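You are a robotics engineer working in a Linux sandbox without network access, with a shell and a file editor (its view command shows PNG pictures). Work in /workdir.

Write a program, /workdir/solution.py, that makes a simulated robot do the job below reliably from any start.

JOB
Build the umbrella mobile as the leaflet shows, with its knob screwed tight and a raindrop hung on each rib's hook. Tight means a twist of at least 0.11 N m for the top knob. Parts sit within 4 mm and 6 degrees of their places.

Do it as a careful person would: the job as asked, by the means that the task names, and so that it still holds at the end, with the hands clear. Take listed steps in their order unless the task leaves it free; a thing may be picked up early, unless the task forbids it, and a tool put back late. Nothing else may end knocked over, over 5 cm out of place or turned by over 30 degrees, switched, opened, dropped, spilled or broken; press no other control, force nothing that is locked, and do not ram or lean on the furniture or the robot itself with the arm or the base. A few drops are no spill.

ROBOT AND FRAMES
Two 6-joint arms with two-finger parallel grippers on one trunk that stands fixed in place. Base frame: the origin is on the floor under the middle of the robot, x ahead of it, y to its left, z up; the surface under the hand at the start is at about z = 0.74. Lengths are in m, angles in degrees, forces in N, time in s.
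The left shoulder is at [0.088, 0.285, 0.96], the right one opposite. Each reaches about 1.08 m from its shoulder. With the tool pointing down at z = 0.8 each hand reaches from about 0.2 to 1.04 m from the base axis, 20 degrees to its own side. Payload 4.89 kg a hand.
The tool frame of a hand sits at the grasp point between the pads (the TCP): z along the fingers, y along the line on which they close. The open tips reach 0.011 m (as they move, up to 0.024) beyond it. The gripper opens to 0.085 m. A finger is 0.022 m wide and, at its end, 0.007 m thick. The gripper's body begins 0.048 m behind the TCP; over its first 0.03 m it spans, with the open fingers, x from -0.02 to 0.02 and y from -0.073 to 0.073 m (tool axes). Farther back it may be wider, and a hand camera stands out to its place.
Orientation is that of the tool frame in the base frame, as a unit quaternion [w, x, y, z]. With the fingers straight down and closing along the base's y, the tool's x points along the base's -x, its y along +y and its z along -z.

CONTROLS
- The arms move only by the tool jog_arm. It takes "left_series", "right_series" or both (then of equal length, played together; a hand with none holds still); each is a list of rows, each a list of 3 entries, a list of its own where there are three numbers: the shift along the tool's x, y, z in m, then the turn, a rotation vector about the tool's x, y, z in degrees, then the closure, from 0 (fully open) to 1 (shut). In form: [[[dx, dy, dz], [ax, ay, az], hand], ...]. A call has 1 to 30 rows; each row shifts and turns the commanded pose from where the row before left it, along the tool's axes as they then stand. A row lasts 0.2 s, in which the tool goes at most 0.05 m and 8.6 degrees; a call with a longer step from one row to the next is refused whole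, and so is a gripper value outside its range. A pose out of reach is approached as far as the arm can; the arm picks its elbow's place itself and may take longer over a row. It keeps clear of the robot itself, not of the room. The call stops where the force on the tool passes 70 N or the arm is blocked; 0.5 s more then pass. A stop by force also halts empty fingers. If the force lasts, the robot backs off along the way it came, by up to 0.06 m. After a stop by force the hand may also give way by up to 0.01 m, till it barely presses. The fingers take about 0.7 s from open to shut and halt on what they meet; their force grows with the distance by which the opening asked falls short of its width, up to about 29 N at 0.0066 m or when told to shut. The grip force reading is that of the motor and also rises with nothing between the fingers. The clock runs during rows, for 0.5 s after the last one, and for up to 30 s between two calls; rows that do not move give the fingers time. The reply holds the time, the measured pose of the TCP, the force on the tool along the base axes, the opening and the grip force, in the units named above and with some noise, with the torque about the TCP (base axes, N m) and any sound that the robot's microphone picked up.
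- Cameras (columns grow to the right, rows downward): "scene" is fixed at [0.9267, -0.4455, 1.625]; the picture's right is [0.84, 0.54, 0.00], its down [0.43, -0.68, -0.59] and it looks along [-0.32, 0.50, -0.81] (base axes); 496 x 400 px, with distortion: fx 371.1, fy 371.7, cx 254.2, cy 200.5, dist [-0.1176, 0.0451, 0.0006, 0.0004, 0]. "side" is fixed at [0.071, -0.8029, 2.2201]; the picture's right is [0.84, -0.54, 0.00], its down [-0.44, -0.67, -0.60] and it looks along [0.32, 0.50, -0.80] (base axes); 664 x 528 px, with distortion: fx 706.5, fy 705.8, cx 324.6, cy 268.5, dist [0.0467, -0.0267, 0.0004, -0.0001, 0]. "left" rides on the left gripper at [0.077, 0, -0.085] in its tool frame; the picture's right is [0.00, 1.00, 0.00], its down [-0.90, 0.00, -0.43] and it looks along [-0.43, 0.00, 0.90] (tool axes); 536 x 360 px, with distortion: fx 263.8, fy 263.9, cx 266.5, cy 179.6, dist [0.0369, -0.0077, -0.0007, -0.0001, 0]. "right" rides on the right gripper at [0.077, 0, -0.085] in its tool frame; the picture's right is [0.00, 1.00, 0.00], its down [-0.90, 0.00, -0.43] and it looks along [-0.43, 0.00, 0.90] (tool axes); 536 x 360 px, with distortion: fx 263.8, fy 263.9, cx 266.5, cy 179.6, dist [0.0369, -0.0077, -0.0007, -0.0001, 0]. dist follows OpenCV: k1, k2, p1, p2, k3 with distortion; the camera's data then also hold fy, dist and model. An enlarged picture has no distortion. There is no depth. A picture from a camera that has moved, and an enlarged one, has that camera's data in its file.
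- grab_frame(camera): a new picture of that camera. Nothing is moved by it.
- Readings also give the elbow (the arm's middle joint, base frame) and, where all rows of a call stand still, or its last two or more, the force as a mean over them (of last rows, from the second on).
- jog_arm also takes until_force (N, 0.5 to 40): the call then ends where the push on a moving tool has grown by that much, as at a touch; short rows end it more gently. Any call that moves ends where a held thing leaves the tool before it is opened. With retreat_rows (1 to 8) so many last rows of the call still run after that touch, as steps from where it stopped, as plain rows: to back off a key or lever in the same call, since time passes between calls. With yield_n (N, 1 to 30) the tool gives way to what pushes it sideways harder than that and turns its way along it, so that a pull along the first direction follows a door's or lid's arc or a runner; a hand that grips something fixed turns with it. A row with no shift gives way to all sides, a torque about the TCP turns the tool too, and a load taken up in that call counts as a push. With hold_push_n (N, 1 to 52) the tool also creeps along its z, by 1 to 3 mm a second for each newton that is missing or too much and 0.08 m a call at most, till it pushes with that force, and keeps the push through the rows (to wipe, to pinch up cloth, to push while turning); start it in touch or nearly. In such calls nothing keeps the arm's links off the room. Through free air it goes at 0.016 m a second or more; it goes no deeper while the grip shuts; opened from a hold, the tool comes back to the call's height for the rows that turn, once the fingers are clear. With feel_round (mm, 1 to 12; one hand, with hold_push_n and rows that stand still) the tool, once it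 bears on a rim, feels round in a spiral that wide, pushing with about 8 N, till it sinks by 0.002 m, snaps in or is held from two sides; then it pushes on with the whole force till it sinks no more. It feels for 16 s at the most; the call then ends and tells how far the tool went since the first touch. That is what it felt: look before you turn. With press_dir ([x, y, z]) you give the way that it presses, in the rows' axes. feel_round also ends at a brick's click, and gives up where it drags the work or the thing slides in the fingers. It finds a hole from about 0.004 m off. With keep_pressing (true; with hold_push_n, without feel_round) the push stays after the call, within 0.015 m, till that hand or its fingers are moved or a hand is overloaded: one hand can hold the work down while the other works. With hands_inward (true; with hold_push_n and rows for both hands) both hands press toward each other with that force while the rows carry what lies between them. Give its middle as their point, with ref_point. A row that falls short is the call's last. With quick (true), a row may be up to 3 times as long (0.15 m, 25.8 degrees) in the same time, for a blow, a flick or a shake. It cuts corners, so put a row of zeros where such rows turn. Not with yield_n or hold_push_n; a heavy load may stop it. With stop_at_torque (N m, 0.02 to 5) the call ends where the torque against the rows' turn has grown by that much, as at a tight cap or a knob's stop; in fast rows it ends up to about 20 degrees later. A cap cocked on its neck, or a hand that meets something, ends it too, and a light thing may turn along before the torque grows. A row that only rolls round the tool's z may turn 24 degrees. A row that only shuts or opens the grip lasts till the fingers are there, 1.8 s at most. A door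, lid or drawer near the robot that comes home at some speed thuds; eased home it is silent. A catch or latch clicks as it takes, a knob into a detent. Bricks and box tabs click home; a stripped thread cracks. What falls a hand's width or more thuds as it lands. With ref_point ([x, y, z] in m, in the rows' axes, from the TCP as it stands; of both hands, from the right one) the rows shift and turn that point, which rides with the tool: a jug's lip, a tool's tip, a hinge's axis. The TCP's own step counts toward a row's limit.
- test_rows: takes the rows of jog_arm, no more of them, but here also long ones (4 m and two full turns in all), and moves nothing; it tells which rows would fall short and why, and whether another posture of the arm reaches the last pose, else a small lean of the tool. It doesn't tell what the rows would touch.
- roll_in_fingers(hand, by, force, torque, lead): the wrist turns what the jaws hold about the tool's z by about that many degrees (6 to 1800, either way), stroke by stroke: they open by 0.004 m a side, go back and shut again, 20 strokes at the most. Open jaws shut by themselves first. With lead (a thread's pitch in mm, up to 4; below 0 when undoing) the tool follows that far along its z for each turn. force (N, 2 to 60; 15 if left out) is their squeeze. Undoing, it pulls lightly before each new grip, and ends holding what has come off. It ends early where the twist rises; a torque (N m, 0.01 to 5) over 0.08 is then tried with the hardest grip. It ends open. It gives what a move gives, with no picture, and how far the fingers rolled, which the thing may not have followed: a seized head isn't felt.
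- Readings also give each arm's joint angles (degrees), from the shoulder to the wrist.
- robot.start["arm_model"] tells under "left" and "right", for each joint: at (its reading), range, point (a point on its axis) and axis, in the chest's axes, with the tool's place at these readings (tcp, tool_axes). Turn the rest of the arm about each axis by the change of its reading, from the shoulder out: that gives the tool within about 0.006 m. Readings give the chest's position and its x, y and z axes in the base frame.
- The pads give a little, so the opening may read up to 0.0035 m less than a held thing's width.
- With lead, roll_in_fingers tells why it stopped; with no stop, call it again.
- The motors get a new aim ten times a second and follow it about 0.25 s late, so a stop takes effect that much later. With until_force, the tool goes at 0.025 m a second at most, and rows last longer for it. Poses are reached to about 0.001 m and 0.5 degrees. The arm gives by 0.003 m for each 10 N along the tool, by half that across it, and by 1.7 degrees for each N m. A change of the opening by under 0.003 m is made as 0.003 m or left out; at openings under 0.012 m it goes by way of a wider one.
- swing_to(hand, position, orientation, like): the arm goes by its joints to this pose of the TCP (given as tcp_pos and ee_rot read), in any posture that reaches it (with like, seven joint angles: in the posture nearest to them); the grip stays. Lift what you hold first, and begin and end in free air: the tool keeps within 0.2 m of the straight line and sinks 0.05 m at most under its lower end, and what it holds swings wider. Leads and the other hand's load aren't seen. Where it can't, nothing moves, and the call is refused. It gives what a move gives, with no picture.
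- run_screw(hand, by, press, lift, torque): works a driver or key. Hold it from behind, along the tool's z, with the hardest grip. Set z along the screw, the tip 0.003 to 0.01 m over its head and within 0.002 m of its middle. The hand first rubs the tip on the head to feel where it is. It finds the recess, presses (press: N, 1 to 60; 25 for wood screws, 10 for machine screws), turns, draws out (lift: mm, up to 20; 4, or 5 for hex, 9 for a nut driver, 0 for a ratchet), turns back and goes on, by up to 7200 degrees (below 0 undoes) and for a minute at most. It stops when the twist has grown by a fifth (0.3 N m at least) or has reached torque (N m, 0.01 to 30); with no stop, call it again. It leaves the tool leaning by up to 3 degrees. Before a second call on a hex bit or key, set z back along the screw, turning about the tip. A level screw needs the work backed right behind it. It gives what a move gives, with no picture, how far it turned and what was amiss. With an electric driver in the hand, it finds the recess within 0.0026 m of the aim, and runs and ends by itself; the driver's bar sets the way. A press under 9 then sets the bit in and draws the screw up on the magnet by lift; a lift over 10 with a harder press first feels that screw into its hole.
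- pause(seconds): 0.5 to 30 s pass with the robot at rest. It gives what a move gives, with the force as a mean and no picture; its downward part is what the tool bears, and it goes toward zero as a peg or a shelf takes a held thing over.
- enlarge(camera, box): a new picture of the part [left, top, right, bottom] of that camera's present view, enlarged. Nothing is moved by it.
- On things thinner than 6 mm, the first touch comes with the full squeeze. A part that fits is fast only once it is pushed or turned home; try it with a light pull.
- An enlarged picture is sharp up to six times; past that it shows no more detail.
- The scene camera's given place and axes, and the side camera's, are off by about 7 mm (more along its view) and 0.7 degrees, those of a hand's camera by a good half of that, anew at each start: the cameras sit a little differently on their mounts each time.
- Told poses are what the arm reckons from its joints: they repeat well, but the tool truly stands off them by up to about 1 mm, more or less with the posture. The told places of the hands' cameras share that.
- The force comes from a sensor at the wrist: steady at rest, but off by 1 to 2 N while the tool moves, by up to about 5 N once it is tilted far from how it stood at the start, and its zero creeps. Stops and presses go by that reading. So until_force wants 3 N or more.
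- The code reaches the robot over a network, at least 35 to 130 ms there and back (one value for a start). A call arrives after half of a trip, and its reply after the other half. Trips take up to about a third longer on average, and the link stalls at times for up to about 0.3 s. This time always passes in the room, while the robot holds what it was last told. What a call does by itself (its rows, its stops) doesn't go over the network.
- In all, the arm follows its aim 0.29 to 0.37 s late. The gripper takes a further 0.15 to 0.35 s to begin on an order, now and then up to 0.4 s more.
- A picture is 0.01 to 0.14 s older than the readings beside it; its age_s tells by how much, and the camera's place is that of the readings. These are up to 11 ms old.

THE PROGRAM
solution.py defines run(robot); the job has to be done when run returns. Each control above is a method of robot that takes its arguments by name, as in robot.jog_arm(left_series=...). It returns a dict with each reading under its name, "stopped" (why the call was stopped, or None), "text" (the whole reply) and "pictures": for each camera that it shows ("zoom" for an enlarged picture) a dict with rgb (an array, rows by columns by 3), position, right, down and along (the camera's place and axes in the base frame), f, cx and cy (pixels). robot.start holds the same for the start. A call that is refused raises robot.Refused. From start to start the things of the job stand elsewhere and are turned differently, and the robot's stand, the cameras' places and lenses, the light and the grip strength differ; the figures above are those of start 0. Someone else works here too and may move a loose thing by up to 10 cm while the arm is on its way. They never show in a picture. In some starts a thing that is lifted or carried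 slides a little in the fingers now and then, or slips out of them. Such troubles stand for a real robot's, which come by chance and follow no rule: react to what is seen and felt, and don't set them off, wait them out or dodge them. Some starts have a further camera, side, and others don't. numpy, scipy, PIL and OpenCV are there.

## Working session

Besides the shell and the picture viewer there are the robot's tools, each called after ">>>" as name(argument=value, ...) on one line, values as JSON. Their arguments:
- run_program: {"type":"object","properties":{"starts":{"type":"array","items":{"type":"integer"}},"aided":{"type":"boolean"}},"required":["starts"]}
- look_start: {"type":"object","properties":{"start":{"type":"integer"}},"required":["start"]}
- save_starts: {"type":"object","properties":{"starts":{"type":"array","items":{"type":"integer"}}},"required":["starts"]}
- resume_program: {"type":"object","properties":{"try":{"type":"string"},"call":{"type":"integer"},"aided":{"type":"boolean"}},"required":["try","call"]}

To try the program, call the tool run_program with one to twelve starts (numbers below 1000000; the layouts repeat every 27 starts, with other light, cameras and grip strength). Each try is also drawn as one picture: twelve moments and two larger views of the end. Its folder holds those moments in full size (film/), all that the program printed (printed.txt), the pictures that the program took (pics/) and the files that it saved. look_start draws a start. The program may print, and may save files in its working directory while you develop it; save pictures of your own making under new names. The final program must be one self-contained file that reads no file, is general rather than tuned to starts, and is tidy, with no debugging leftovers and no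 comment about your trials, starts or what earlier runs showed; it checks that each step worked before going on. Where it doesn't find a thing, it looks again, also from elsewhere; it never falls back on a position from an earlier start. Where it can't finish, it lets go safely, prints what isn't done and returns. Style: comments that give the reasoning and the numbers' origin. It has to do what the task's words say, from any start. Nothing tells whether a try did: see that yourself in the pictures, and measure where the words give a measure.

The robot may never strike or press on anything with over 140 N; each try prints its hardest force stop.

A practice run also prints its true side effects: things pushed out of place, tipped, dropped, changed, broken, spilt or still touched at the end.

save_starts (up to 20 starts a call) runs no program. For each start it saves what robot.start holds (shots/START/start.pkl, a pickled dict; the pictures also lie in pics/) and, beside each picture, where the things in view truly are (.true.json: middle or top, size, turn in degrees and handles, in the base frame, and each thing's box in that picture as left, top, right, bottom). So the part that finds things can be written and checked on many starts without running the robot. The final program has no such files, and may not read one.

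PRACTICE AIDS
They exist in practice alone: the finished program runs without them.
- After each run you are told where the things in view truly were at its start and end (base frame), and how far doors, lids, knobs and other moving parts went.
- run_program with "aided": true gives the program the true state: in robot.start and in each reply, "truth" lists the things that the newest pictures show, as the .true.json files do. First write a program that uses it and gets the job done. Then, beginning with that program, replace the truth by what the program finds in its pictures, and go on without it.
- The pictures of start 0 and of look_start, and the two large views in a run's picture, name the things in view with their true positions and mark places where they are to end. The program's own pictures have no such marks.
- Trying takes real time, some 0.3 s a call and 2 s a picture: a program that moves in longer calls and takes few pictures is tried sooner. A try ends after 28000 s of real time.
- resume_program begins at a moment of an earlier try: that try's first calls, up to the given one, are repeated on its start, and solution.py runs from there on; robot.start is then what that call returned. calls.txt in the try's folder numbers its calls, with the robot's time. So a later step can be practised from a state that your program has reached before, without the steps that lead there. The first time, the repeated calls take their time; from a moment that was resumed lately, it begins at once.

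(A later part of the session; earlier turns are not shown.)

>>> run_program(starts=[17,24,26,41,43,44,45,47,50,51,52,53], aided=false)

```text
start 17: the program ran to its end; ended at 1153 s after 520 calls; force stops 0; side effects: none; picture: runs/038_start17/film.png
truly, at the start (base frame, m): puddle base middle [0.682, 0.109, 0.758], turned 146.0 degrees; plywood duck middle [0.568, -0.278, 0.772], turned -79.0 degrees; plywood duck middle [0.613, -0.269, 0.772], turned -79.0 degrees; plywood splash middle [0.658, -0.259, 0.772], turned -79.0 degrees; plywood splash middle [0.703, -0.25, 0.772], turned -79.0 degrees; mobile mast middle [0.7, -0.114, 0.849], turned -79.0 degrees; slotted hub middle [0.558, -0.157, 0.772], turned -79.0 degrees; umbrella rib middle [0.503, 0.359, 0.782], turned -94.0 degrees; hanging raindrop middle [0.511, 0.474, 0.781], turned -94.0 degrees; umbrella rib middle [0.539, 0.357, 0.782], turned -94.0 degrees; hanging raindrop middle [0.547, 0.471, 0.781], turned -94.0 degrees; umbrella rib middle [0.575, 0.354, 0.782], turned -94.0 degrees; hanging raindrop middle [0.583, 0.469, 0.781], turned -94.0 degrees; umbrella rib middle [0.611, 0.352, 0.782], turned -94.0 degrees; hanging raindrop middle [0.619, 0.466, 0.781], turned -94.0 degrees; umbrella rib middle [0.647, 0.349, 0.782], turned -94.0 degrees
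truly, at the end (base frame, m): puddle base middle [0.621, 0.061, 0.758], turned 145.0 degrees; plywood duck middle [0.614, 0.121, 0.774], turned 145.0 degrees; plywood duck middle [0.692, 0.068, 0.774], turned 146.0 degrees; plywood splash middle [0.566, 0.062, 0.774], turned -35.0 degrees; plywood splash middle [0.652, 0.002, 0.774], turned 145.0 degrees; mobile mast middle [0.628, 0.06, 0.853], turned -31.0 degrees; slotted hub middle [0.628, 0.06, 0.89], turned -35.0 degrees; umbrella rib middle [0.577, 0.095, 0.905], turned 145.0 degrees; hanging raindrop middle [0.543, 0.119, 0.877], turned -125.0 degrees; umbrella rib middle [0.68, 0.024, 0.904], turned -35.0 degrees; hanging raindrop middle [0.713, 0.001, 0.876], turned -125.0 degrees; umbrella rib middle [0.572, 0.033, 0.904], turned -155.0 degrees; hanging raindrop middle [0.536, 0.015, 0.876], turned 115.0 degrees; umbrella rib middle [0.685, 0.086, 0.905], turned 25.0 degrees; hanging raindrop middle [0.723, 0.105, 0.878], turned 115.0 degrees; umbrella rib middle [0.623, -0.002, 0.904], turned -95.0 degrees
The mobile is built and its knob is tight.

start 24: the program ran to its end; ended at 1230 s after 551 calls; force stops 0; side effects: none; picture: runs/038_start24/film.png
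truly, at the start (base frame, m): puddle base middle [0.456, -0.009, 0.758], turned 106.0 degrees; plywood duck middle [0.729, -0.301, 0.772], turned -61.0 degrees; plywood duck middle [0.769, -0.279, 0.772], turned -61.0 degrees; plywood splash middle [0.809, -0.256, 0.772], turned -61.0 degrees; plywood splash middle [0.849, -0.234, 0.772], turned -61.0 degrees; mobile mast middle [0.806, -0.105, 0.849], turned -61.0 degrees; slotted hub middle [0.683, -0.189, 0.772], turned -61.0 degrees; umbrella rib middle [0.437, 0.204, 0.782], turned -76.0 degrees; hanging raindrop middle [0.409, 0.315, 0.781], turned -76.0 degrees; umbrella rib middle [0.472, 0.212, 0.782], turned -76.0 degrees; hanging raindrop middle [0.444, 0.324, 0.781], turned -76.0 degrees; umbrella rib middle [0.507, 0.221, 0.782], turned -76.0 degrees; hanging raindrop middle [0.479, 0.333, 0.781], turned -76.0 degrees; umbrella rib middle [0.542, 0.23, 0.782], turned -76.0 degrees; hanging raindrop middle [0.514, 0.342, 0.781], turned -76.0 degrees; umbrella rib middle [0.577, 0.239, 0.782], turned -76.0 degrees
truly, at the end (base frame, m): puddle base middle [0.456, -0.009, 0.758], turned 106.0 degrees; plywood duck middle [0.489, 0.042, 0.774], turned 106.0 degrees; plywood duck middle [0.515, -0.048, 0.774], turned 106.0 degrees; plywood splash middle [0.414, 0.027, 0.774], turned 106.0 degrees; plywood splash middle [0.443, -0.073, 0.774], turned -74.0 degrees; mobile mast middle [0.461, -0.014, 0.853], turned 106.0 degrees; slotted hub middle [0.461, -0.014, 0.89], turned -74.0 degrees; umbrella rib middle [0.444, 0.046, 0.905], turned 106.0 degrees; hanging raindrop middle [0.432, 0.087, 0.877], turned 17.0 degrees; umbrella rib middle [0.479, -0.074, 0.904], turned -73.0 degrees; hanging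 raindrop middle [0.49, -0.115, 0.876], turned 17.0 degrees; umbrella rib middle [0.401, 0.001, 0.905], turned 166.0 degrees; hanging raindrop middle [0.36, 0.012, 0.878], turned -104.0 degrees; umbrella rib middle [0.522, -0.029, 0.904], turned -14.0 degrees; hanging raindrop middle [0.562, -0.038, 0.875], turned -104.0 degrees; umbrella rib middle [0.418, -0.058, 0.905], turned -134.0 degrees
The mobile is built and its knob is tight.

start 26: the program ran to its end; ended at 1649 s after 717 calls; force stops 0; side effects: none; picture: runs/038_start26/film.png
truly, at the start (base frame, m): puddle base middle [0.595, 0.064, 0.758], turned -65.0 degrees; plywood duck middle [0.54, -0.287, 0.772], turned -103.0 degrees; plywood duck middle [0.585, -0.298, 0.772], turned -103.0 degrees; plywood splash middle [0.63, -0.307, 0.772], turned -103.0 degrees; plywood splash middle [0.675, -0.318, 0.772], turned -103.0 degrees; mobile mast middle [0.728, -0.193, 0.849], turned -103.0 degrees; slotted hub middle [0.581, -0.173, 0.772], turned -103.0 degrees; umbrella rib middle [0.622, 0.335, 0.782], turned -100.0 degrees; hanging raindrop middle [0.641, 0.448, 0.781], turned -100.0 degrees; umbrella rib middle [0.657, 0.329, 0.782], turned -100.0 degrees; hanging raindrop middle [0.677, 0.442, 0.781], turned -100.0 degrees; umbrella rib middle [0.692, 0.322, 0.782], turned -100.0 degrees; hanging raindrop middle [0.712, 0.436, 0.781], turned -100.0 degrees; umbrella rib middle [0.728, 0.316, 0.782], turned -100.0 degrees; hanging raindrop middle [0.748, 0.43, 0.781], turned -100.0 degrees; umbrella rib middle [0.763, 0.31, 0.782], turned -100.0 degrees
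truly, at the end (base frame, m): puddle base middle [0.595, 0.064, 0.758], turned -65.0 degrees; plywood duck middle [0.57, 0.009, 0.774], turned -65.0 degrees; plywood duck middle [0.531, 0.094, 0.774], turned -65.0 degrees; plywood splash middle [0.642, 0.036, 0.774], turned -65.0 degrees; plywood splash middle [0.598, 0.13, 0.774], turned -65.0 degrees; mobile mast middle [0.589, 0.068, 0.853], turned -65.0 degrees; slotted hub middle [0.589, 0.068, 0.89], turned -66.0 degrees; umbrella rib middle [0.615, 0.011, 0.904], turned -66.0 degrees; hanging raindrop middle [0.632, -0.025, 0.875], turned -156.0 degrees; umbrella rib middle [0.564, 0.124, 0.905], turned 115.0 degrees; hanging raindrop middle [0.547, 0.162, 0.878], turned -155.0 degrees; umbrella rib middle [0.651, 0.062, 0.904], turned -5.0 degrees; hanging raindrop middle [0.692, 0.057, 0.876], turned 84.0 degrees; umbrella rib middle [0.528, 0.074, 0.905], turned 174.0 degrees; hanging raindrop middle [0.486, 0.079, 0.878], turned 84.0 degrees; umbrella rib middle [0.625, 0.118, 0.905], turned 55.0 degrees
Trouble: the drop 5 has slipped out of the fingers.
The mobile is built and its knob is tight.

start 41: the program ran to its end; ended at 2110 s after 850 calls; force stops 1, the hardest at 70 N; side effects: none; picture: runs/038_start41/film.png
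truly, at the start (base frame, m): puddle base middle [0.746, 0.006, 0.758], turned -163.0 degrees; plywood duck middle [0.722, -0.358, 0.772], turned -80.0 degrees; plywood duck middle [0.767, -0.349, 0.772], turned -80.0 degrees; plywood splash middle [0.812, -0.341, 0.772], turned -80.0 degrees; plywood splash middle [0.857, -0.333, 0.772], turned -80.0 degrees; mobile mast middle [0.857, -0.197, 0.849], turned -80.0 degrees; slotted hub middle [0.714, -0.236, 0.772], turned -80.0 degrees; umbrella rib middle [0.684, 0.213, 0.782], turned -66.0 degrees; hanging raindrop middle [0.637, 0.318, 0.781], turned -66.0 degrees; umbrella rib middle [0.717, 0.227, 0.782], turned -66.0 degrees; hanging raindrop middle [0.67, 0.332, 0.781], turned -66.0 degrees; umbrella rib middle [0.75, 0.242, 0.782], turned -66.0 degrees; hanging raindrop middle [0.703, 0.347, 0.781], turned -66.0 degrees; umbrella rib middle [0.783, 0.256, 0.782], turned -66.0 degrees; hanging raindrop middle [0.736, 0.361, 0.781], turned -66.0 degrees; umbrella rib middle [0.815, 0.271, 0.782], turned -66.0 degrees
truly, at the end (base frame, m): puddle base middle [0.668, 0.004, 0.758], turned -163.0 degrees; plywood duck middle [0.616, 0.036, 0.774], turned -163.0 degrees; plywood duck middle [0.705, 0.064, 0.774], turned -163.0 degrees; plywood splash middle [0.633, -0.038, 0.774], turned 17.0 degrees; plywood splash middle [0.732, -0.008, 0.774], turned -163.0 degrees; mobile mast middle [0.673, 0.01, 0.853], turned -43.0 degrees; slotted hub middle [0.673, 0.01, 0.89], turned -42.0 degrees; umbrella rib middle [0.614, -0.009, 0.905], turned -163.0 degrees; hanging raindrop middle [0.574, -0.02, 0.877], turned -73.0 degrees; umbrella rib middle [0.732, 0.028, 0.904], turned 18.0 degrees; hanging raindrop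 middle [0.772, 0.041, 0.876], turned -73.0 degrees; umbrella rib middle [0.66, -0.051, 0.904], turned -102.0 degrees; hanging raindrop middle [0.651, -0.091, 0.876], turned -13.0 degrees; umbrella rib middle [0.686, 0.07, 0.905], turned 78.0 degrees; hanging raindrop middle [0.694, 0.11, 0.878], turned 167.0 degrees; umbrella rib middle [0.719, -0.033, 0.904], turned -42.0 degrees
Trouble: the rib 3 has slipped out of the fingers.
Trouble: the drop 4 has slipped out of the fingers.
Trouble: there was no getting hold of the drop 4 where it lay.
Trouble: there was no getting hold of the drop 4 where it lay.
Trouble: there was no getting hold of the drop 4 where it lay.
Trouble: there was no getting hold of the drop 4 where it lay.
Trouble: there was no getting hold of the drop 4 where it lay.
Trouble: there was no getting hold of the drop 4 where it lay.
Trouble: there was no getting hold of the drop 4 where it lay.
Trouble: the fingers missed the drop 4.
Trouble: there was no getting hold of the drop 4 where it lay.
The mobile is built and its knob is tight.

start 43: the program ran to its end; ended at 1219 s after 542 calls; force stops 0; side effects: none; picture: runs/038_start43/film.png
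truly, at the start (base frame, m): puddle base middle [0.604, 0.039, 0.758], turned -147.0 degrees; plywood duck middle [0.595, -0.343, 0.772], turned -65.0 degrees; plywood duck middle [0.637, -0.324, 0.772], turned -65.0 degrees; plywood splash middle [0.678, -0.304, 0.772], turned -65.0 degrees; plywood splash middle [0.72, -0.285, 0.772], turned -65.0 degrees; mobile mast middle [0.686, -0.153, 0.849], turned -65.0 degrees; slotted hub middle [0.558, -0.228, 0.772], turned -65.0 degrees; umbrella rib middle [0.533, 0.348, 0.782], turned -107.0 degrees; hanging raindrop middle [0.568, 0.458, 0.781], turned -107.0 degrees; umbrella rib middle [0.568, 0.338, 0.782], turned -107.0 degrees; hanging raindrop middle [0.602, 0.447, 0.781], turned -107.0 degrees; umbrella rib middle [0.602, 0.327, 0.782], turned -107.0 degrees; hanging raindrop middle [0.636, 0.437, 0.781], turned -107.0 degrees; umbrella rib middle [0.636, 0.316, 0.782], turned -107.0 degrees; hanging raindrop middle [0.671, 0.426, 0.781], turned -107.0 degrees; umbrella rib middle [0.671, 0.305, 0.782], turned -107.0 degrees
truly, at the end (base frame, m): puddle base middle [0.604, 0.039, 0.758], turned -147.0 degrees; plywood duck middle [0.545, 0.055, 0.774], turned -147.0 degrees; plywood duck middle [0.624, 0.106, 0.774], turned -147.0 degrees; plywood splash middle [0.582, -0.011, 0.774], turned 34.0 degrees; plywood splash middle [0.67, 0.045, 0.774], turned -147.0 degrees; mobile mast middle [0.608, 0.045, 0.853], turned -87.0 degrees; slotted hub middle [0.608, 0.045, 0.89], turned -87.0 degrees; umbrella rib middle [0.556, 0.01, 0.905], turned -147.0 degrees; hanging raindrop middle [0.521, -0.011, 0.877], turned 124.0 degrees; umbrella rib middle [0.66, 0.079, 0.904], turned 33.0 degrees; hanging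 raindrop middle [0.695, 0.103, 0.876], turned 123.0 degrees; umbrella rib middle [0.612, -0.017, 0.904], turned -86.0 degrees; hanging raindrop middle [0.614, -0.059, 0.875], turned -176.0 degrees; umbrella rib middle [0.604, 0.106, 0.905], turned 94.0 degrees; hanging raindrop middle [0.602, 0.147, 0.878], turned -176.0 degrees; umbrella rib middle [0.664, 0.017, 0.904], turned -26.0 degrees
Trouble: the duck 1 has slipped out of the fingers.
Trouble: the mast did not go home.
The mobile is built and its knob is tight.

start 44: the program ran to its end; ended at 1178 s after 535 calls; force stops 0; side effects: none; picture: runs/038_start44/film.png
truly, at the start (base frame, m): puddle base middle [0.682, 0.109, 0.758], turned 146.0 degrees; plywood duck middle [0.568, -0.278, 0.772], turned -79.0 degrees; plywood duck middle [0.613, -0.268, 0.772], turned -79.0 degrees; plywood splash middle [0.658, -0.259, 0.772], turned -79.0 degrees; plywood splash middle [0.703, -0.25, 0.772], turned -79.0 degrees; mobile mast middle [0.7, -0.113, 0.849], turned -79.0 degrees; slotted hub middle [0.558, -0.157, 0.772], turned -79.0 degrees; umbrella rib middle [0.503, 0.359, 0.782], turned -94.0 degrees; hanging raindrop middle [0.511, 0.474, 0.781], turned -94.0 degrees; umbrella rib middle [0.539, 0.357, 0.782], turned -94.0 degrees; hanging raindrop middle [0.547, 0.471, 0.781], turned -94.0 degrees; umbrella rib middle [0.575, 0.354, 0.782], turned -94.0 degrees; hanging raindrop middle [0.583, 0.469, 0.781], turned -94.0 degrees; umbrella rib middle [0.611, 0.352, 0.782], turned -94.0 degrees; hanging raindrop middle [0.619, 0.466, 0.781], turned -94.0 degrees; umbrella rib middle [0.647, 0.349, 0.782], turned -94.0 degrees
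truly, at the end (base frame, m): puddle base middle [0.631, 0.056, 0.758], turned 145.0 degrees; plywood duck middle [0.624, 0.117, 0.774], turned 146.0 degrees; plywood duck middle [0.701, 0.064, 0.774], turned 145.0 degrees; plywood splash middle [0.576, 0.058, 0.774], turned -35.0 degrees; plywood splash middle [0.662, -0.001, 0.774], turned 145.0 degrees; mobile mast middle [0.639, 0.056, 0.853], turned -34.0 degrees; slotted hub middle [0.639, 0.055, 0.89], turned -35.0 degrees; umbrella rib middle [0.588, 0.091, 0.905], turned 145.0 degrees; hanging raindrop middle [0.554, 0.115, 0.877], turned -125.0 degrees; umbrella rib middle [0.69, 0.02, 0.904], turned -34.0 degrees; hanging raindrop middle [0.725, -0.003, 0.876], turned -125.0 degrees; umbrella rib middle [0.583, 0.028, 0.904], turned -154.0 degrees; hanging raindrop middle [0.547, 0.01, 0.876], turned 115.0 degrees; umbrella rib middle [0.695, 0.082, 0.905], turned 26.0 degrees; hanging raindrop middle [0.733, 0.1, 0.878], turned 114.0 degrees; umbrella rib middle [0.634, -0.007, 0.904], turned -95.0 degrees
The mobile is built and its knob is tight.

start 45: the program ran to its end; ended at 1195 s after 522 calls; force stops 0; side effects: none; picture: runs/038_start45/film.png
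truly, at the start (base frame, m): puddle base middle [0.84, 0.056, 0.758], turned -75.0 degrees; plywood duck middle [0.671, -0.263, 0.772], turned -114.0 degrees; plywood duck middle [0.713, -0.282, 0.772], turned -114.0 degrees; plywood splash middle [0.755, -0.3, 0.772], turned -114.0 degrees; plywood splash middle [0.797, -0.319, 0.772], turned -114.0 degrees; mobile mast middle [0.874, -0.207, 0.849], turned -114.0 degrees; slotted hub middle [0.734, -0.159, 0.772], turned -114.0 degrees; umbrella rib middle [0.776, 0.302, 0.782], turned -102.0 degrees; hanging raindrop middle [0.799, 0.415, 0.781], turned -102.0 degrees; umbrella rib middle [0.811, 0.295, 0.782], turned -102.0 degrees; hanging raindrop middle [0.834, 0.407, 0.781], turned -102.0 degrees; umbrella rib middle [0.846, 0.288, 0.782], turned -102.0 degrees; hanging raindrop middle [0.869, 0.4, 0.781], turned -102.0 degrees; umbrella rib middle [0.881, 0.28, 0.782], turned -102.0 degrees; hanging raindrop middle [0.905, 0.393, 0.781], turned -102.0 degrees; umbrella rib middle [0.917, 0.273, 0.782], turned -102.0 degrees
truly, at the end (base frame, m): puddle base middle [0.658, 0.03, 0.758], turned -75.0 degrees; plywood duck middle [0.624, -0.021, 0.774], turned -76.0 degrees; plywood duck middle [0.601, 0.07, 0.774], turned -76.0 degrees; plywood splash middle [0.699, -0.007, 0.774], turned -75.0 degrees; plywood splash middle [0.673, 0.094, 0.774], turned -75.0 degrees; mobile mast middle [0.653, 0.035, 0.853], turned -135.0 degrees; slotted hub middle [0.653, 0.035, 0.89], turned -136.0 degrees; umbrella rib middle [0.669, -0.025, 0.904], turned -76.0 degrees; hanging raindrop middle [0.679, -0.065, 0.876], turned -166.0 degrees; umbrella rib middle [0.638, 0.095, 0.905], turned 104.0 degrees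; hanging raindrop middle [0.628, 0.136, 0.877], turned -166.0 degrees; umbrella rib middle [0.713, 0.018, 0.904], turned -16.0 degrees; hanging raindrop middle [0.752, 0.007, 0.876], turned 74.0 degrees; umbrella rib middle [0.593, 0.052, 0.905], turned 164.0 degrees; hanging raindrop middle [0.552, 0.063, 0.877], turned 74.0 degrees; umbrella rib middle [0.698, 0.078, 0.905], turned 44.0 degrees
The mobile is built and its knob is tight.

start 47: the program ran to its end; ended at 1195 s after 538 calls; force stops 0; side effects: none; picture: runs/038_start47/film.png
truly, at the start (base frame, m): puddle base middle [0.76, -0.008, 0.758], turned 129.0 degrees; plywood duck middle [0.76, -0.311, 0.772], turned -121.0 degrees; plywood duck middle [0.8, -0.335, 0.772], turned -121.0 degrees; plywood splash middle [0.839, -0.358, 0.772], turned -121.0 degrees; plywood splash middle [0.879, -0.382, 0.772], turned -121.0 degrees; mobile mast middle [0.968, -0.279, 0.849], turned -121.0 degrees; slotted hub middle [0.834, -0.215, 0.772], turned -121.0 degrees; umbrella rib middle [0.763, 0.219, 0.782], turned -64.0 degrees; hanging raindrop middle [0.713, 0.323, 0.781], turned -64.0 degrees; umbrella rib middle [0.795, 0.235, 0.782], turned -64.0 degrees; hanging raindrop middle [0.745, 0.338, 0.781], turned -64.0 degrees; umbrella rib middle [0.828, 0.25, 0.782], turned -64.0 degrees; hanging raindrop middle [0.778, 0.354, 0.781], turned -64.0 degrees; umbrella rib middle [0.86, 0.266, 0.782], turned -64.0 degrees; hanging raindrop middle [0.81, 0.369, 0.781], turned -64.0 degrees; umbrella rib middle [0.892, 0.282, 0.782], turned -64.0 degrees
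truly, at the end (base frame, m): puddle base middle [0.669, 0.005, 0.758], turned 129.0 degrees; plywood duck middle [0.679, 0.065, 0.774], turned 129.0 degrees; plywood duck middle [0.739, -0.008, 0.774], turned 129.0 degrees; plywood splash middle [0.617, 0.021, 0.774], turned 129.0 degrees; plywood splash middle [0.682, -0.06, 0.774], turned 129.0 degrees; mobile mast middle [0.676, 0.003, 0.853], turned -111.0 degrees; slotted hub middle [0.676, 0.003, 0.89], turned -111.0 degrees; umbrella rib middle [0.637, 0.051, 0.905], turned 129.0 degrees; hanging raindrop middle [0.61, 0.082, 0.878], turned 39.0 degrees; umbrella rib middle [0.715, -0.046, 0.904], turned -51.0 degrees; hanging raindrop middle [0.74, -0.079, 0.876], turned 39.0 degrees; umbrella rib middle [0.615, -0.007, 0.905], turned -171.0 degrees; hanging raindrop middle [0.574, -0.013, 0.878], turned -81.0 degrees; umbrella rib middle [0.737, 0.012, 0.904], turned 9.0 degrees; hanging raindrop middle [0.778, 0.019, 0.876], turned -81.0 degrees; umbrella rib middle [0.654, -0.055, 0.904], turned -111.0 degrees
The mobile is built and its knob is tight.

start 50: the program ran to its end; ended at 1111 s after 490 calls; force stops 0; side effects: none; picture: runs/038_start50/film.png
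truly, at the start (base frame, m): puddle base middle [0.511, 0.004, 0.758], turned -162.0 degrees; plywood duck middle [0.704, -0.263, 0.772], turned -96.0 degrees; plywood duck middle [0.75, -0.268, 0.772], turned -96.0 degrees; plywood splash middle [0.796, -0.273, 0.772], turned -96.0 degrees; plywood splash middle [0.841, -0.278, 0.772], turned -96.0 degrees; mobile mast middle [0.88, -0.147, 0.849], turned -96.0 degrees; slotted hub middle [0.731, -0.145, 0.772], turned -96.0 degrees; umbrella rib middle [0.546, 0.267, 0.782], turned -109.0 degrees; hanging raindrop middle [0.584, 0.376, 0.781], turned -109.0 degrees; umbrella rib middle [0.58, 0.255, 0.782], turned -109.0 degrees; hanging raindrop middle [0.618, 0.364, 0.781], turned -109.0 degrees; umbrella rib middle [0.614, 0.244, 0.782], turned -109.0 degrees; hanging raindrop middle [0.652, 0.352, 0.781], turned -109.0 degrees; umbrella rib middle [0.648, 0.232, 0.782], turned -109.0 degrees; hanging raindrop middle [0.686, 0.341, 0.781], turned -109.0 degrees; umbrella rib middle [0.682, 0.22, 0.782], turned -109.0 degrees
truly, at the end (base frame, m): puddle base middle [0.511, 0.004, 0.758], turned -162.0 degrees; plywood duck middle [0.459, 0.036, 0.774], turned -162.0 degrees; plywood duck middle [0.548, 0.064, 0.774], turned -162.0 degrees; plywood splash middle [0.477, -0.039, 0.774], turned -161.0 degrees; plywood splash middle [0.576, -0.007, 0.774], turned -162.0 degrees; mobile mast middle [0.516, 0.009, 0.853], turned -41.0 degrees; slotted hub middle [0.516, 0.009, 0.89], turned -42.0 degrees; umbrella rib middle [0.457, -0.01, 0.905], turned -163.0 degrees; hanging raindrop middle [0.417, -0.022, 0.878], turned 107.0 degrees; umbrella rib middle [0.575, 0.028, 0.904], turned 18.0 degrees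; hanging raindrop middle [0.616, 0.042, 0.876], turned 107.0 degrees; umbrella rib middle [0.503, -0.052, 0.904], turned -102.0 degrees; hanging raindrop middle [0.495, -0.092, 0.875], turned 167.0 degrees; umbrella rib middle [0.529, 0.07, 0.906], turned 78.0 degrees; hanging raindrop middle [0.539, 0.111, 0.878], turned 168.0 degrees; umbrella rib middle [0.562, -0.033, 0.904], turned -42.0 degrees
The mobile is built and its knob is tight.

start 51: the program ran to its end; ended at 1360 s after 590 calls; force stops 0; side effects: none; picture: runs/038_start51/film.png
truly, at the start (base frame, m): puddle base middle [0.456, -0.009, 0.758], turned 106.0 degrees; plywood duck middle [0.729, -0.301, 0.772], turned -61.0 degrees; plywood duck middle [0.769, -0.279, 0.772], turned -61.0 degrees; plywood splash middle [0.809, -0.256, 0.772], turned -61.0 degrees; plywood splash middle [0.849, -0.234, 0.772], turned -61.0 degrees; mobile mast middle [0.806, -0.105, 0.849], turned -61.0 degrees; slotted hub middle [0.683, -0.189, 0.772], turned -61.0 degrees; umbrella rib middle [0.437, 0.204, 0.782], turned -76.0 degrees; hanging raindrop middle [0.409, 0.315, 0.781], turned -76.0 degrees; umbrella rib middle [0.472, 0.212, 0.782], turned -76.0 degrees; hanging raindrop middle [0.444, 0.324, 0.781], turned -76.0 degrees; umbrella rib middle [0.507, 0.221, 0.782], turned -76.0 degrees; hanging raindrop middle [0.479, 0.333, 0.781], turned -76.0 degrees; umbrella rib middle [0.542, 0.23, 0.782], turned -76.0 degrees; hanging raindrop middle [0.514, 0.342, 0.781], turned -76.0 degrees; umbrella rib middle [0.577, 0.239, 0.782], turned -76.0 degrees
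truly, at the end (base frame, m): puddle base middle [0.36, -0.028, 0.758], turned 105.0 degrees; plywood duck middle [0.394, 0.022, 0.774], turned 105.0 degrees; plywood duck middle [0.418, -0.068, 0.774], turned 105.0 degrees; plywood splash middle [0.319, 0.008, 0.774], turned 105.0 degrees; plywood splash middle [0.346, -0.093, 0.774], turned -75.0 degrees; mobile mast middle [0.365, -0.034, 0.853], turned -78.0 degrees; slotted hub middle [0.365, -0.034, 0.89], turned -76.0 degrees; umbrella rib middle [0.35, 0.026, 0.905], turned 104.0 degrees; hanging raindrop middle [0.34, 0.067, 0.878], turned 14.0 degrees; umbrella rib middle [0.38, -0.094, 0.904], turned -76.0 degrees; hanging raindrop middle [0.391, -0.135, 0.876], turned 14.0 degrees; umbrella rib middle [0.306, -0.017, 0.906], turned 164.0 degrees; hanging raindrop middle [0.265, -0.005, 0.878], turned -106.0 degrees; umbrella rib middle [0.425, -0.051, 0.904], turned -16.0 degrees; hanging raindrop middle [0.464, -0.063, 0.875], turned -106.0 degrees; umbrella rib middle [0.32, -0.077, 0.905], turned -136.0 degrees
Trouble: the base was not where it had been.
Trouble: the duck 1 did not go home.
The mobile is built and its knob is tight.

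start 52: the program ran to its end; ended at 1127 s after 513 calls; force stops 0; side effects: none; picture: runs/038_start52/film.png
truly, at the start (base frame, m): puddle base middle [0.855, -0.009, 0.758], turned -139.0 degrees; plywood duck middle [0.741, -0.341, 0.772], turned -107.0 degrees; plywood duck middle [0.785, -0.355, 0.772], turned -107.0 degrees; plywood splash middle [0.829, -0.367, 0.772], turned -107.0 degrees; plywood splash middle [0.873, -0.381, 0.772], turned -107.0 degrees; mobile mast middle [0.935, -0.259, 0.849], turned -107.0 degrees; slotted hub middle [0.789, -0.23, 0.772], turned -107.0 degrees; umbrella rib middle [0.73, 0.235, 0.782], turned -79.0 degrees; hanging raindrop middle [0.709, 0.348, 0.781], turned -79.0 degrees; umbrella rib middle [0.765, 0.242, 0.782], turned -79.0 degrees; hanging raindrop middle [0.744, 0.355, 0.781], turned -79.0 degrees; umbrella rib middle [0.801, 0.248, 0.782], turned -79.0 degrees; hanging raindrop middle [0.78, 0.361, 0.781], turned -79.0 degrees; umbrella rib middle [0.836, 0.255, 0.782], turned -79.0 degrees; hanging raindrop middle [0.815, 0.368, 0.781], turned -79.0 degrees; umbrella rib middle [0.871, 0.261, 0.782], turned -79.0 degrees
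truly, at the end (base frame, m): puddle base middle [0.673, -0.007, 0.758], turned -139.0 degrees; plywood duck middle [0.613, 0.001, 0.774], turned -140.0 degrees; plywood duck middle [0.684, 0.063, 0.774], turned -139.0 degrees; plywood splash middle [0.658, -0.06, 0.774], turned -139.0 degrees; plywood splash middle [0.737, 0.008, 0.774], turned -140.0 degrees; mobile mast middle [0.675, 0.0, 0.853], turned -79.0 degrees; slotted hub middle [0.675, -0.001, 0.89], turned -80.0 degrees; umbrella rib middle [0.628, -0.041, 0.904], turned -139.0 degrees; hanging raindrop middle [0.596, -0.068, 0.876], turned -50.0 degrees; umbrella rib middle [0.722, 0.039, 0.905], turned 41.0 degrees; hanging raindrop middle [0.754, 0.066, 0.877], turned -50.0 degrees; umbrella rib middle [0.686, -0.062, 0.904], turned -79.0 degrees; hanging raindrop middle [0.694, -0.103, 0.876], turned 10.0 degrees; umbrella rib middle [0.664, 0.06, 0.905], turned 100.0 degrees; hanging raindrop middle [0.656, 0.101, 0.877], turned 10.0 degrees; umbrella rib middle [0.734, -0.021, 0.904], turned -19.0 degrees
The mobile is built and its knob is tight.

start 53: the program ran to its end; ended at 1279 s after 568 calls; force stops 0; side effects: none; picture: runs/038_start53/film.png
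truly, at the start (base frame, m): puddle base middle [0.595, 0.064, 0.758], turned -65.0 degrees; plywood duck middle [0.54, -0.287, 0.772], turned -103.0 degrees; plywood duck middle [0.585, -0.298, 0.772], turned -103.0 degrees; plywood splash middle [0.63, -0.308, 0.772], turned -103.0 degrees; plywood splash middle [0.674, -0.318, 0.772], turned -103.0 degrees; mobile mast middle [0.728, -0.193, 0.849], turned -103.0 degrees; slotted hub middle [0.581, -0.173, 0.772], turned -103.0 degrees; umbrella rib middle [0.622, 0.335, 0.782], turned -100.0 degrees; hanging raindrop middle [0.641, 0.448, 0.781], turned -100.0 degrees; umbrella rib middle [0.657, 0.329, 0.782], turned -100.0 degrees; hanging raindrop middle [0.677, 0.442, 0.781], turned -100.0 degrees; umbrella rib middle [0.693, 0.322, 0.782], turned -100.0 degrees; hanging raindrop middle [0.712, 0.436, 0.781], turned -100.0 degrees; umbrella rib middle [0.728, 0.316, 0.782], turned -100.0 degrees; hanging raindrop middle [0.748, 0.429, 0.781], turned -100.0 degrees; umbrella rib middle [0.763, 0.31, 0.782], turned -100.0 degrees
truly, at the end (base frame, m): puddle base middle [0.595, 0.064, 0.758], turned -65.0 degrees; plywood duck middle [0.57, 0.009, 0.774], turned -65.0 degrees; plywood duck middle [0.531, 0.094, 0.774], turned -65.0 degrees; plywood splash middle [0.642, 0.036, 0.774], turned -65.0 degrees; plywood splash middle [0.598, 0.13, 0.774], turned -65.0 degrees; mobile mast middle [0.589, 0.068, 0.853], turned -65.0 degrees; slotted hub middle [0.589, 0.068, 0.89], turned -65.0 degrees; umbrella rib middle [0.615, 0.011, 0.904], turned -65.0 degrees; hanging raindrop middle [0.632, -0.026, 0.875], turned -155.0 degrees; umbrella rib middle [0.563, 0.124, 0.905], turned 115.0 degrees; hanging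 raindrop middle [0.546, 0.163, 0.878], turned -156.0 degrees; umbrella rib middle [0.651, 0.062, 0.904], turned -5.0 degrees; hanging raindrop middle [0.693, 0.059, 0.876], turned 85.0 degrees; umbrella rib middle [0.527, 0.073, 0.905], turned 175.0 degrees; hanging raindrop middle [0.487, 0.078, 0.878], turned 85.0 degrees; umbrella rib middle [0.625, 0.118, 0.905], turned 55.0 degrees
Trouble: the drop 4 has slipped out of the fingers.
The mobile is built and its knob is tight.
```

```bash
cd /workdir && grep -n "no getting hold\|force\|stop" runs/038_start41/log.txt | head -60; wc -l runs/038_start41/log.txt
```

```text
94:c237 p53 t456 STOPPED jog_arm stopped in row 4 (left hand): the held thing left the tool; the commanded pose is now the measured one
201:c389 p88 t942 rolled  1.0]]fingers rolled: 246.0strokes: 4stopped: the twist at the wrist rose to the torque asked for 29.2
235:c480 p108 t1106 STOPPED jog_arm stopped in row 11 (left hand): the held thing left the tool; the commanded pose is now the measured one
236:c480 p108 t1106 HEARD heard: thudstopped in row 11 (left hand): the held thing le
310:c507 p117 t1187 TROUBLE there was no getting hold of the drop 4 where it lay
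375:c535 p126 t1272 TROUBLE there was no getting hold of the drop 4 where it lay
466:c610 p143 t1453 TROUBLE there was no getting hold of the drop 4 where it lay
541:c640 p152 t1539 TROUBLE there was no getting hold of the drop 4 where it lay
606:c668 p161 t1620 TROUBLE there was no getting hold of the drop 4 where it lay
672:c691 p170 t1682 TROUBLE there was no getting hold of the drop 4 where it lay
744:c718 p179 t1767 TROUBLE there was no getting hold of the drop 4 where it lay
803:c749 p188 t1860 STOPPED jog_arm stopped in row 2 (left hand): the force on the tool passed its limit at 70 N (the readings are from after the stop); the commanded pose is now the measured one
863:c774 p197 t1926 TROUBLE there was no getting hold of the drop 4 where it lay
958 runs/038_start41/log.txt
```

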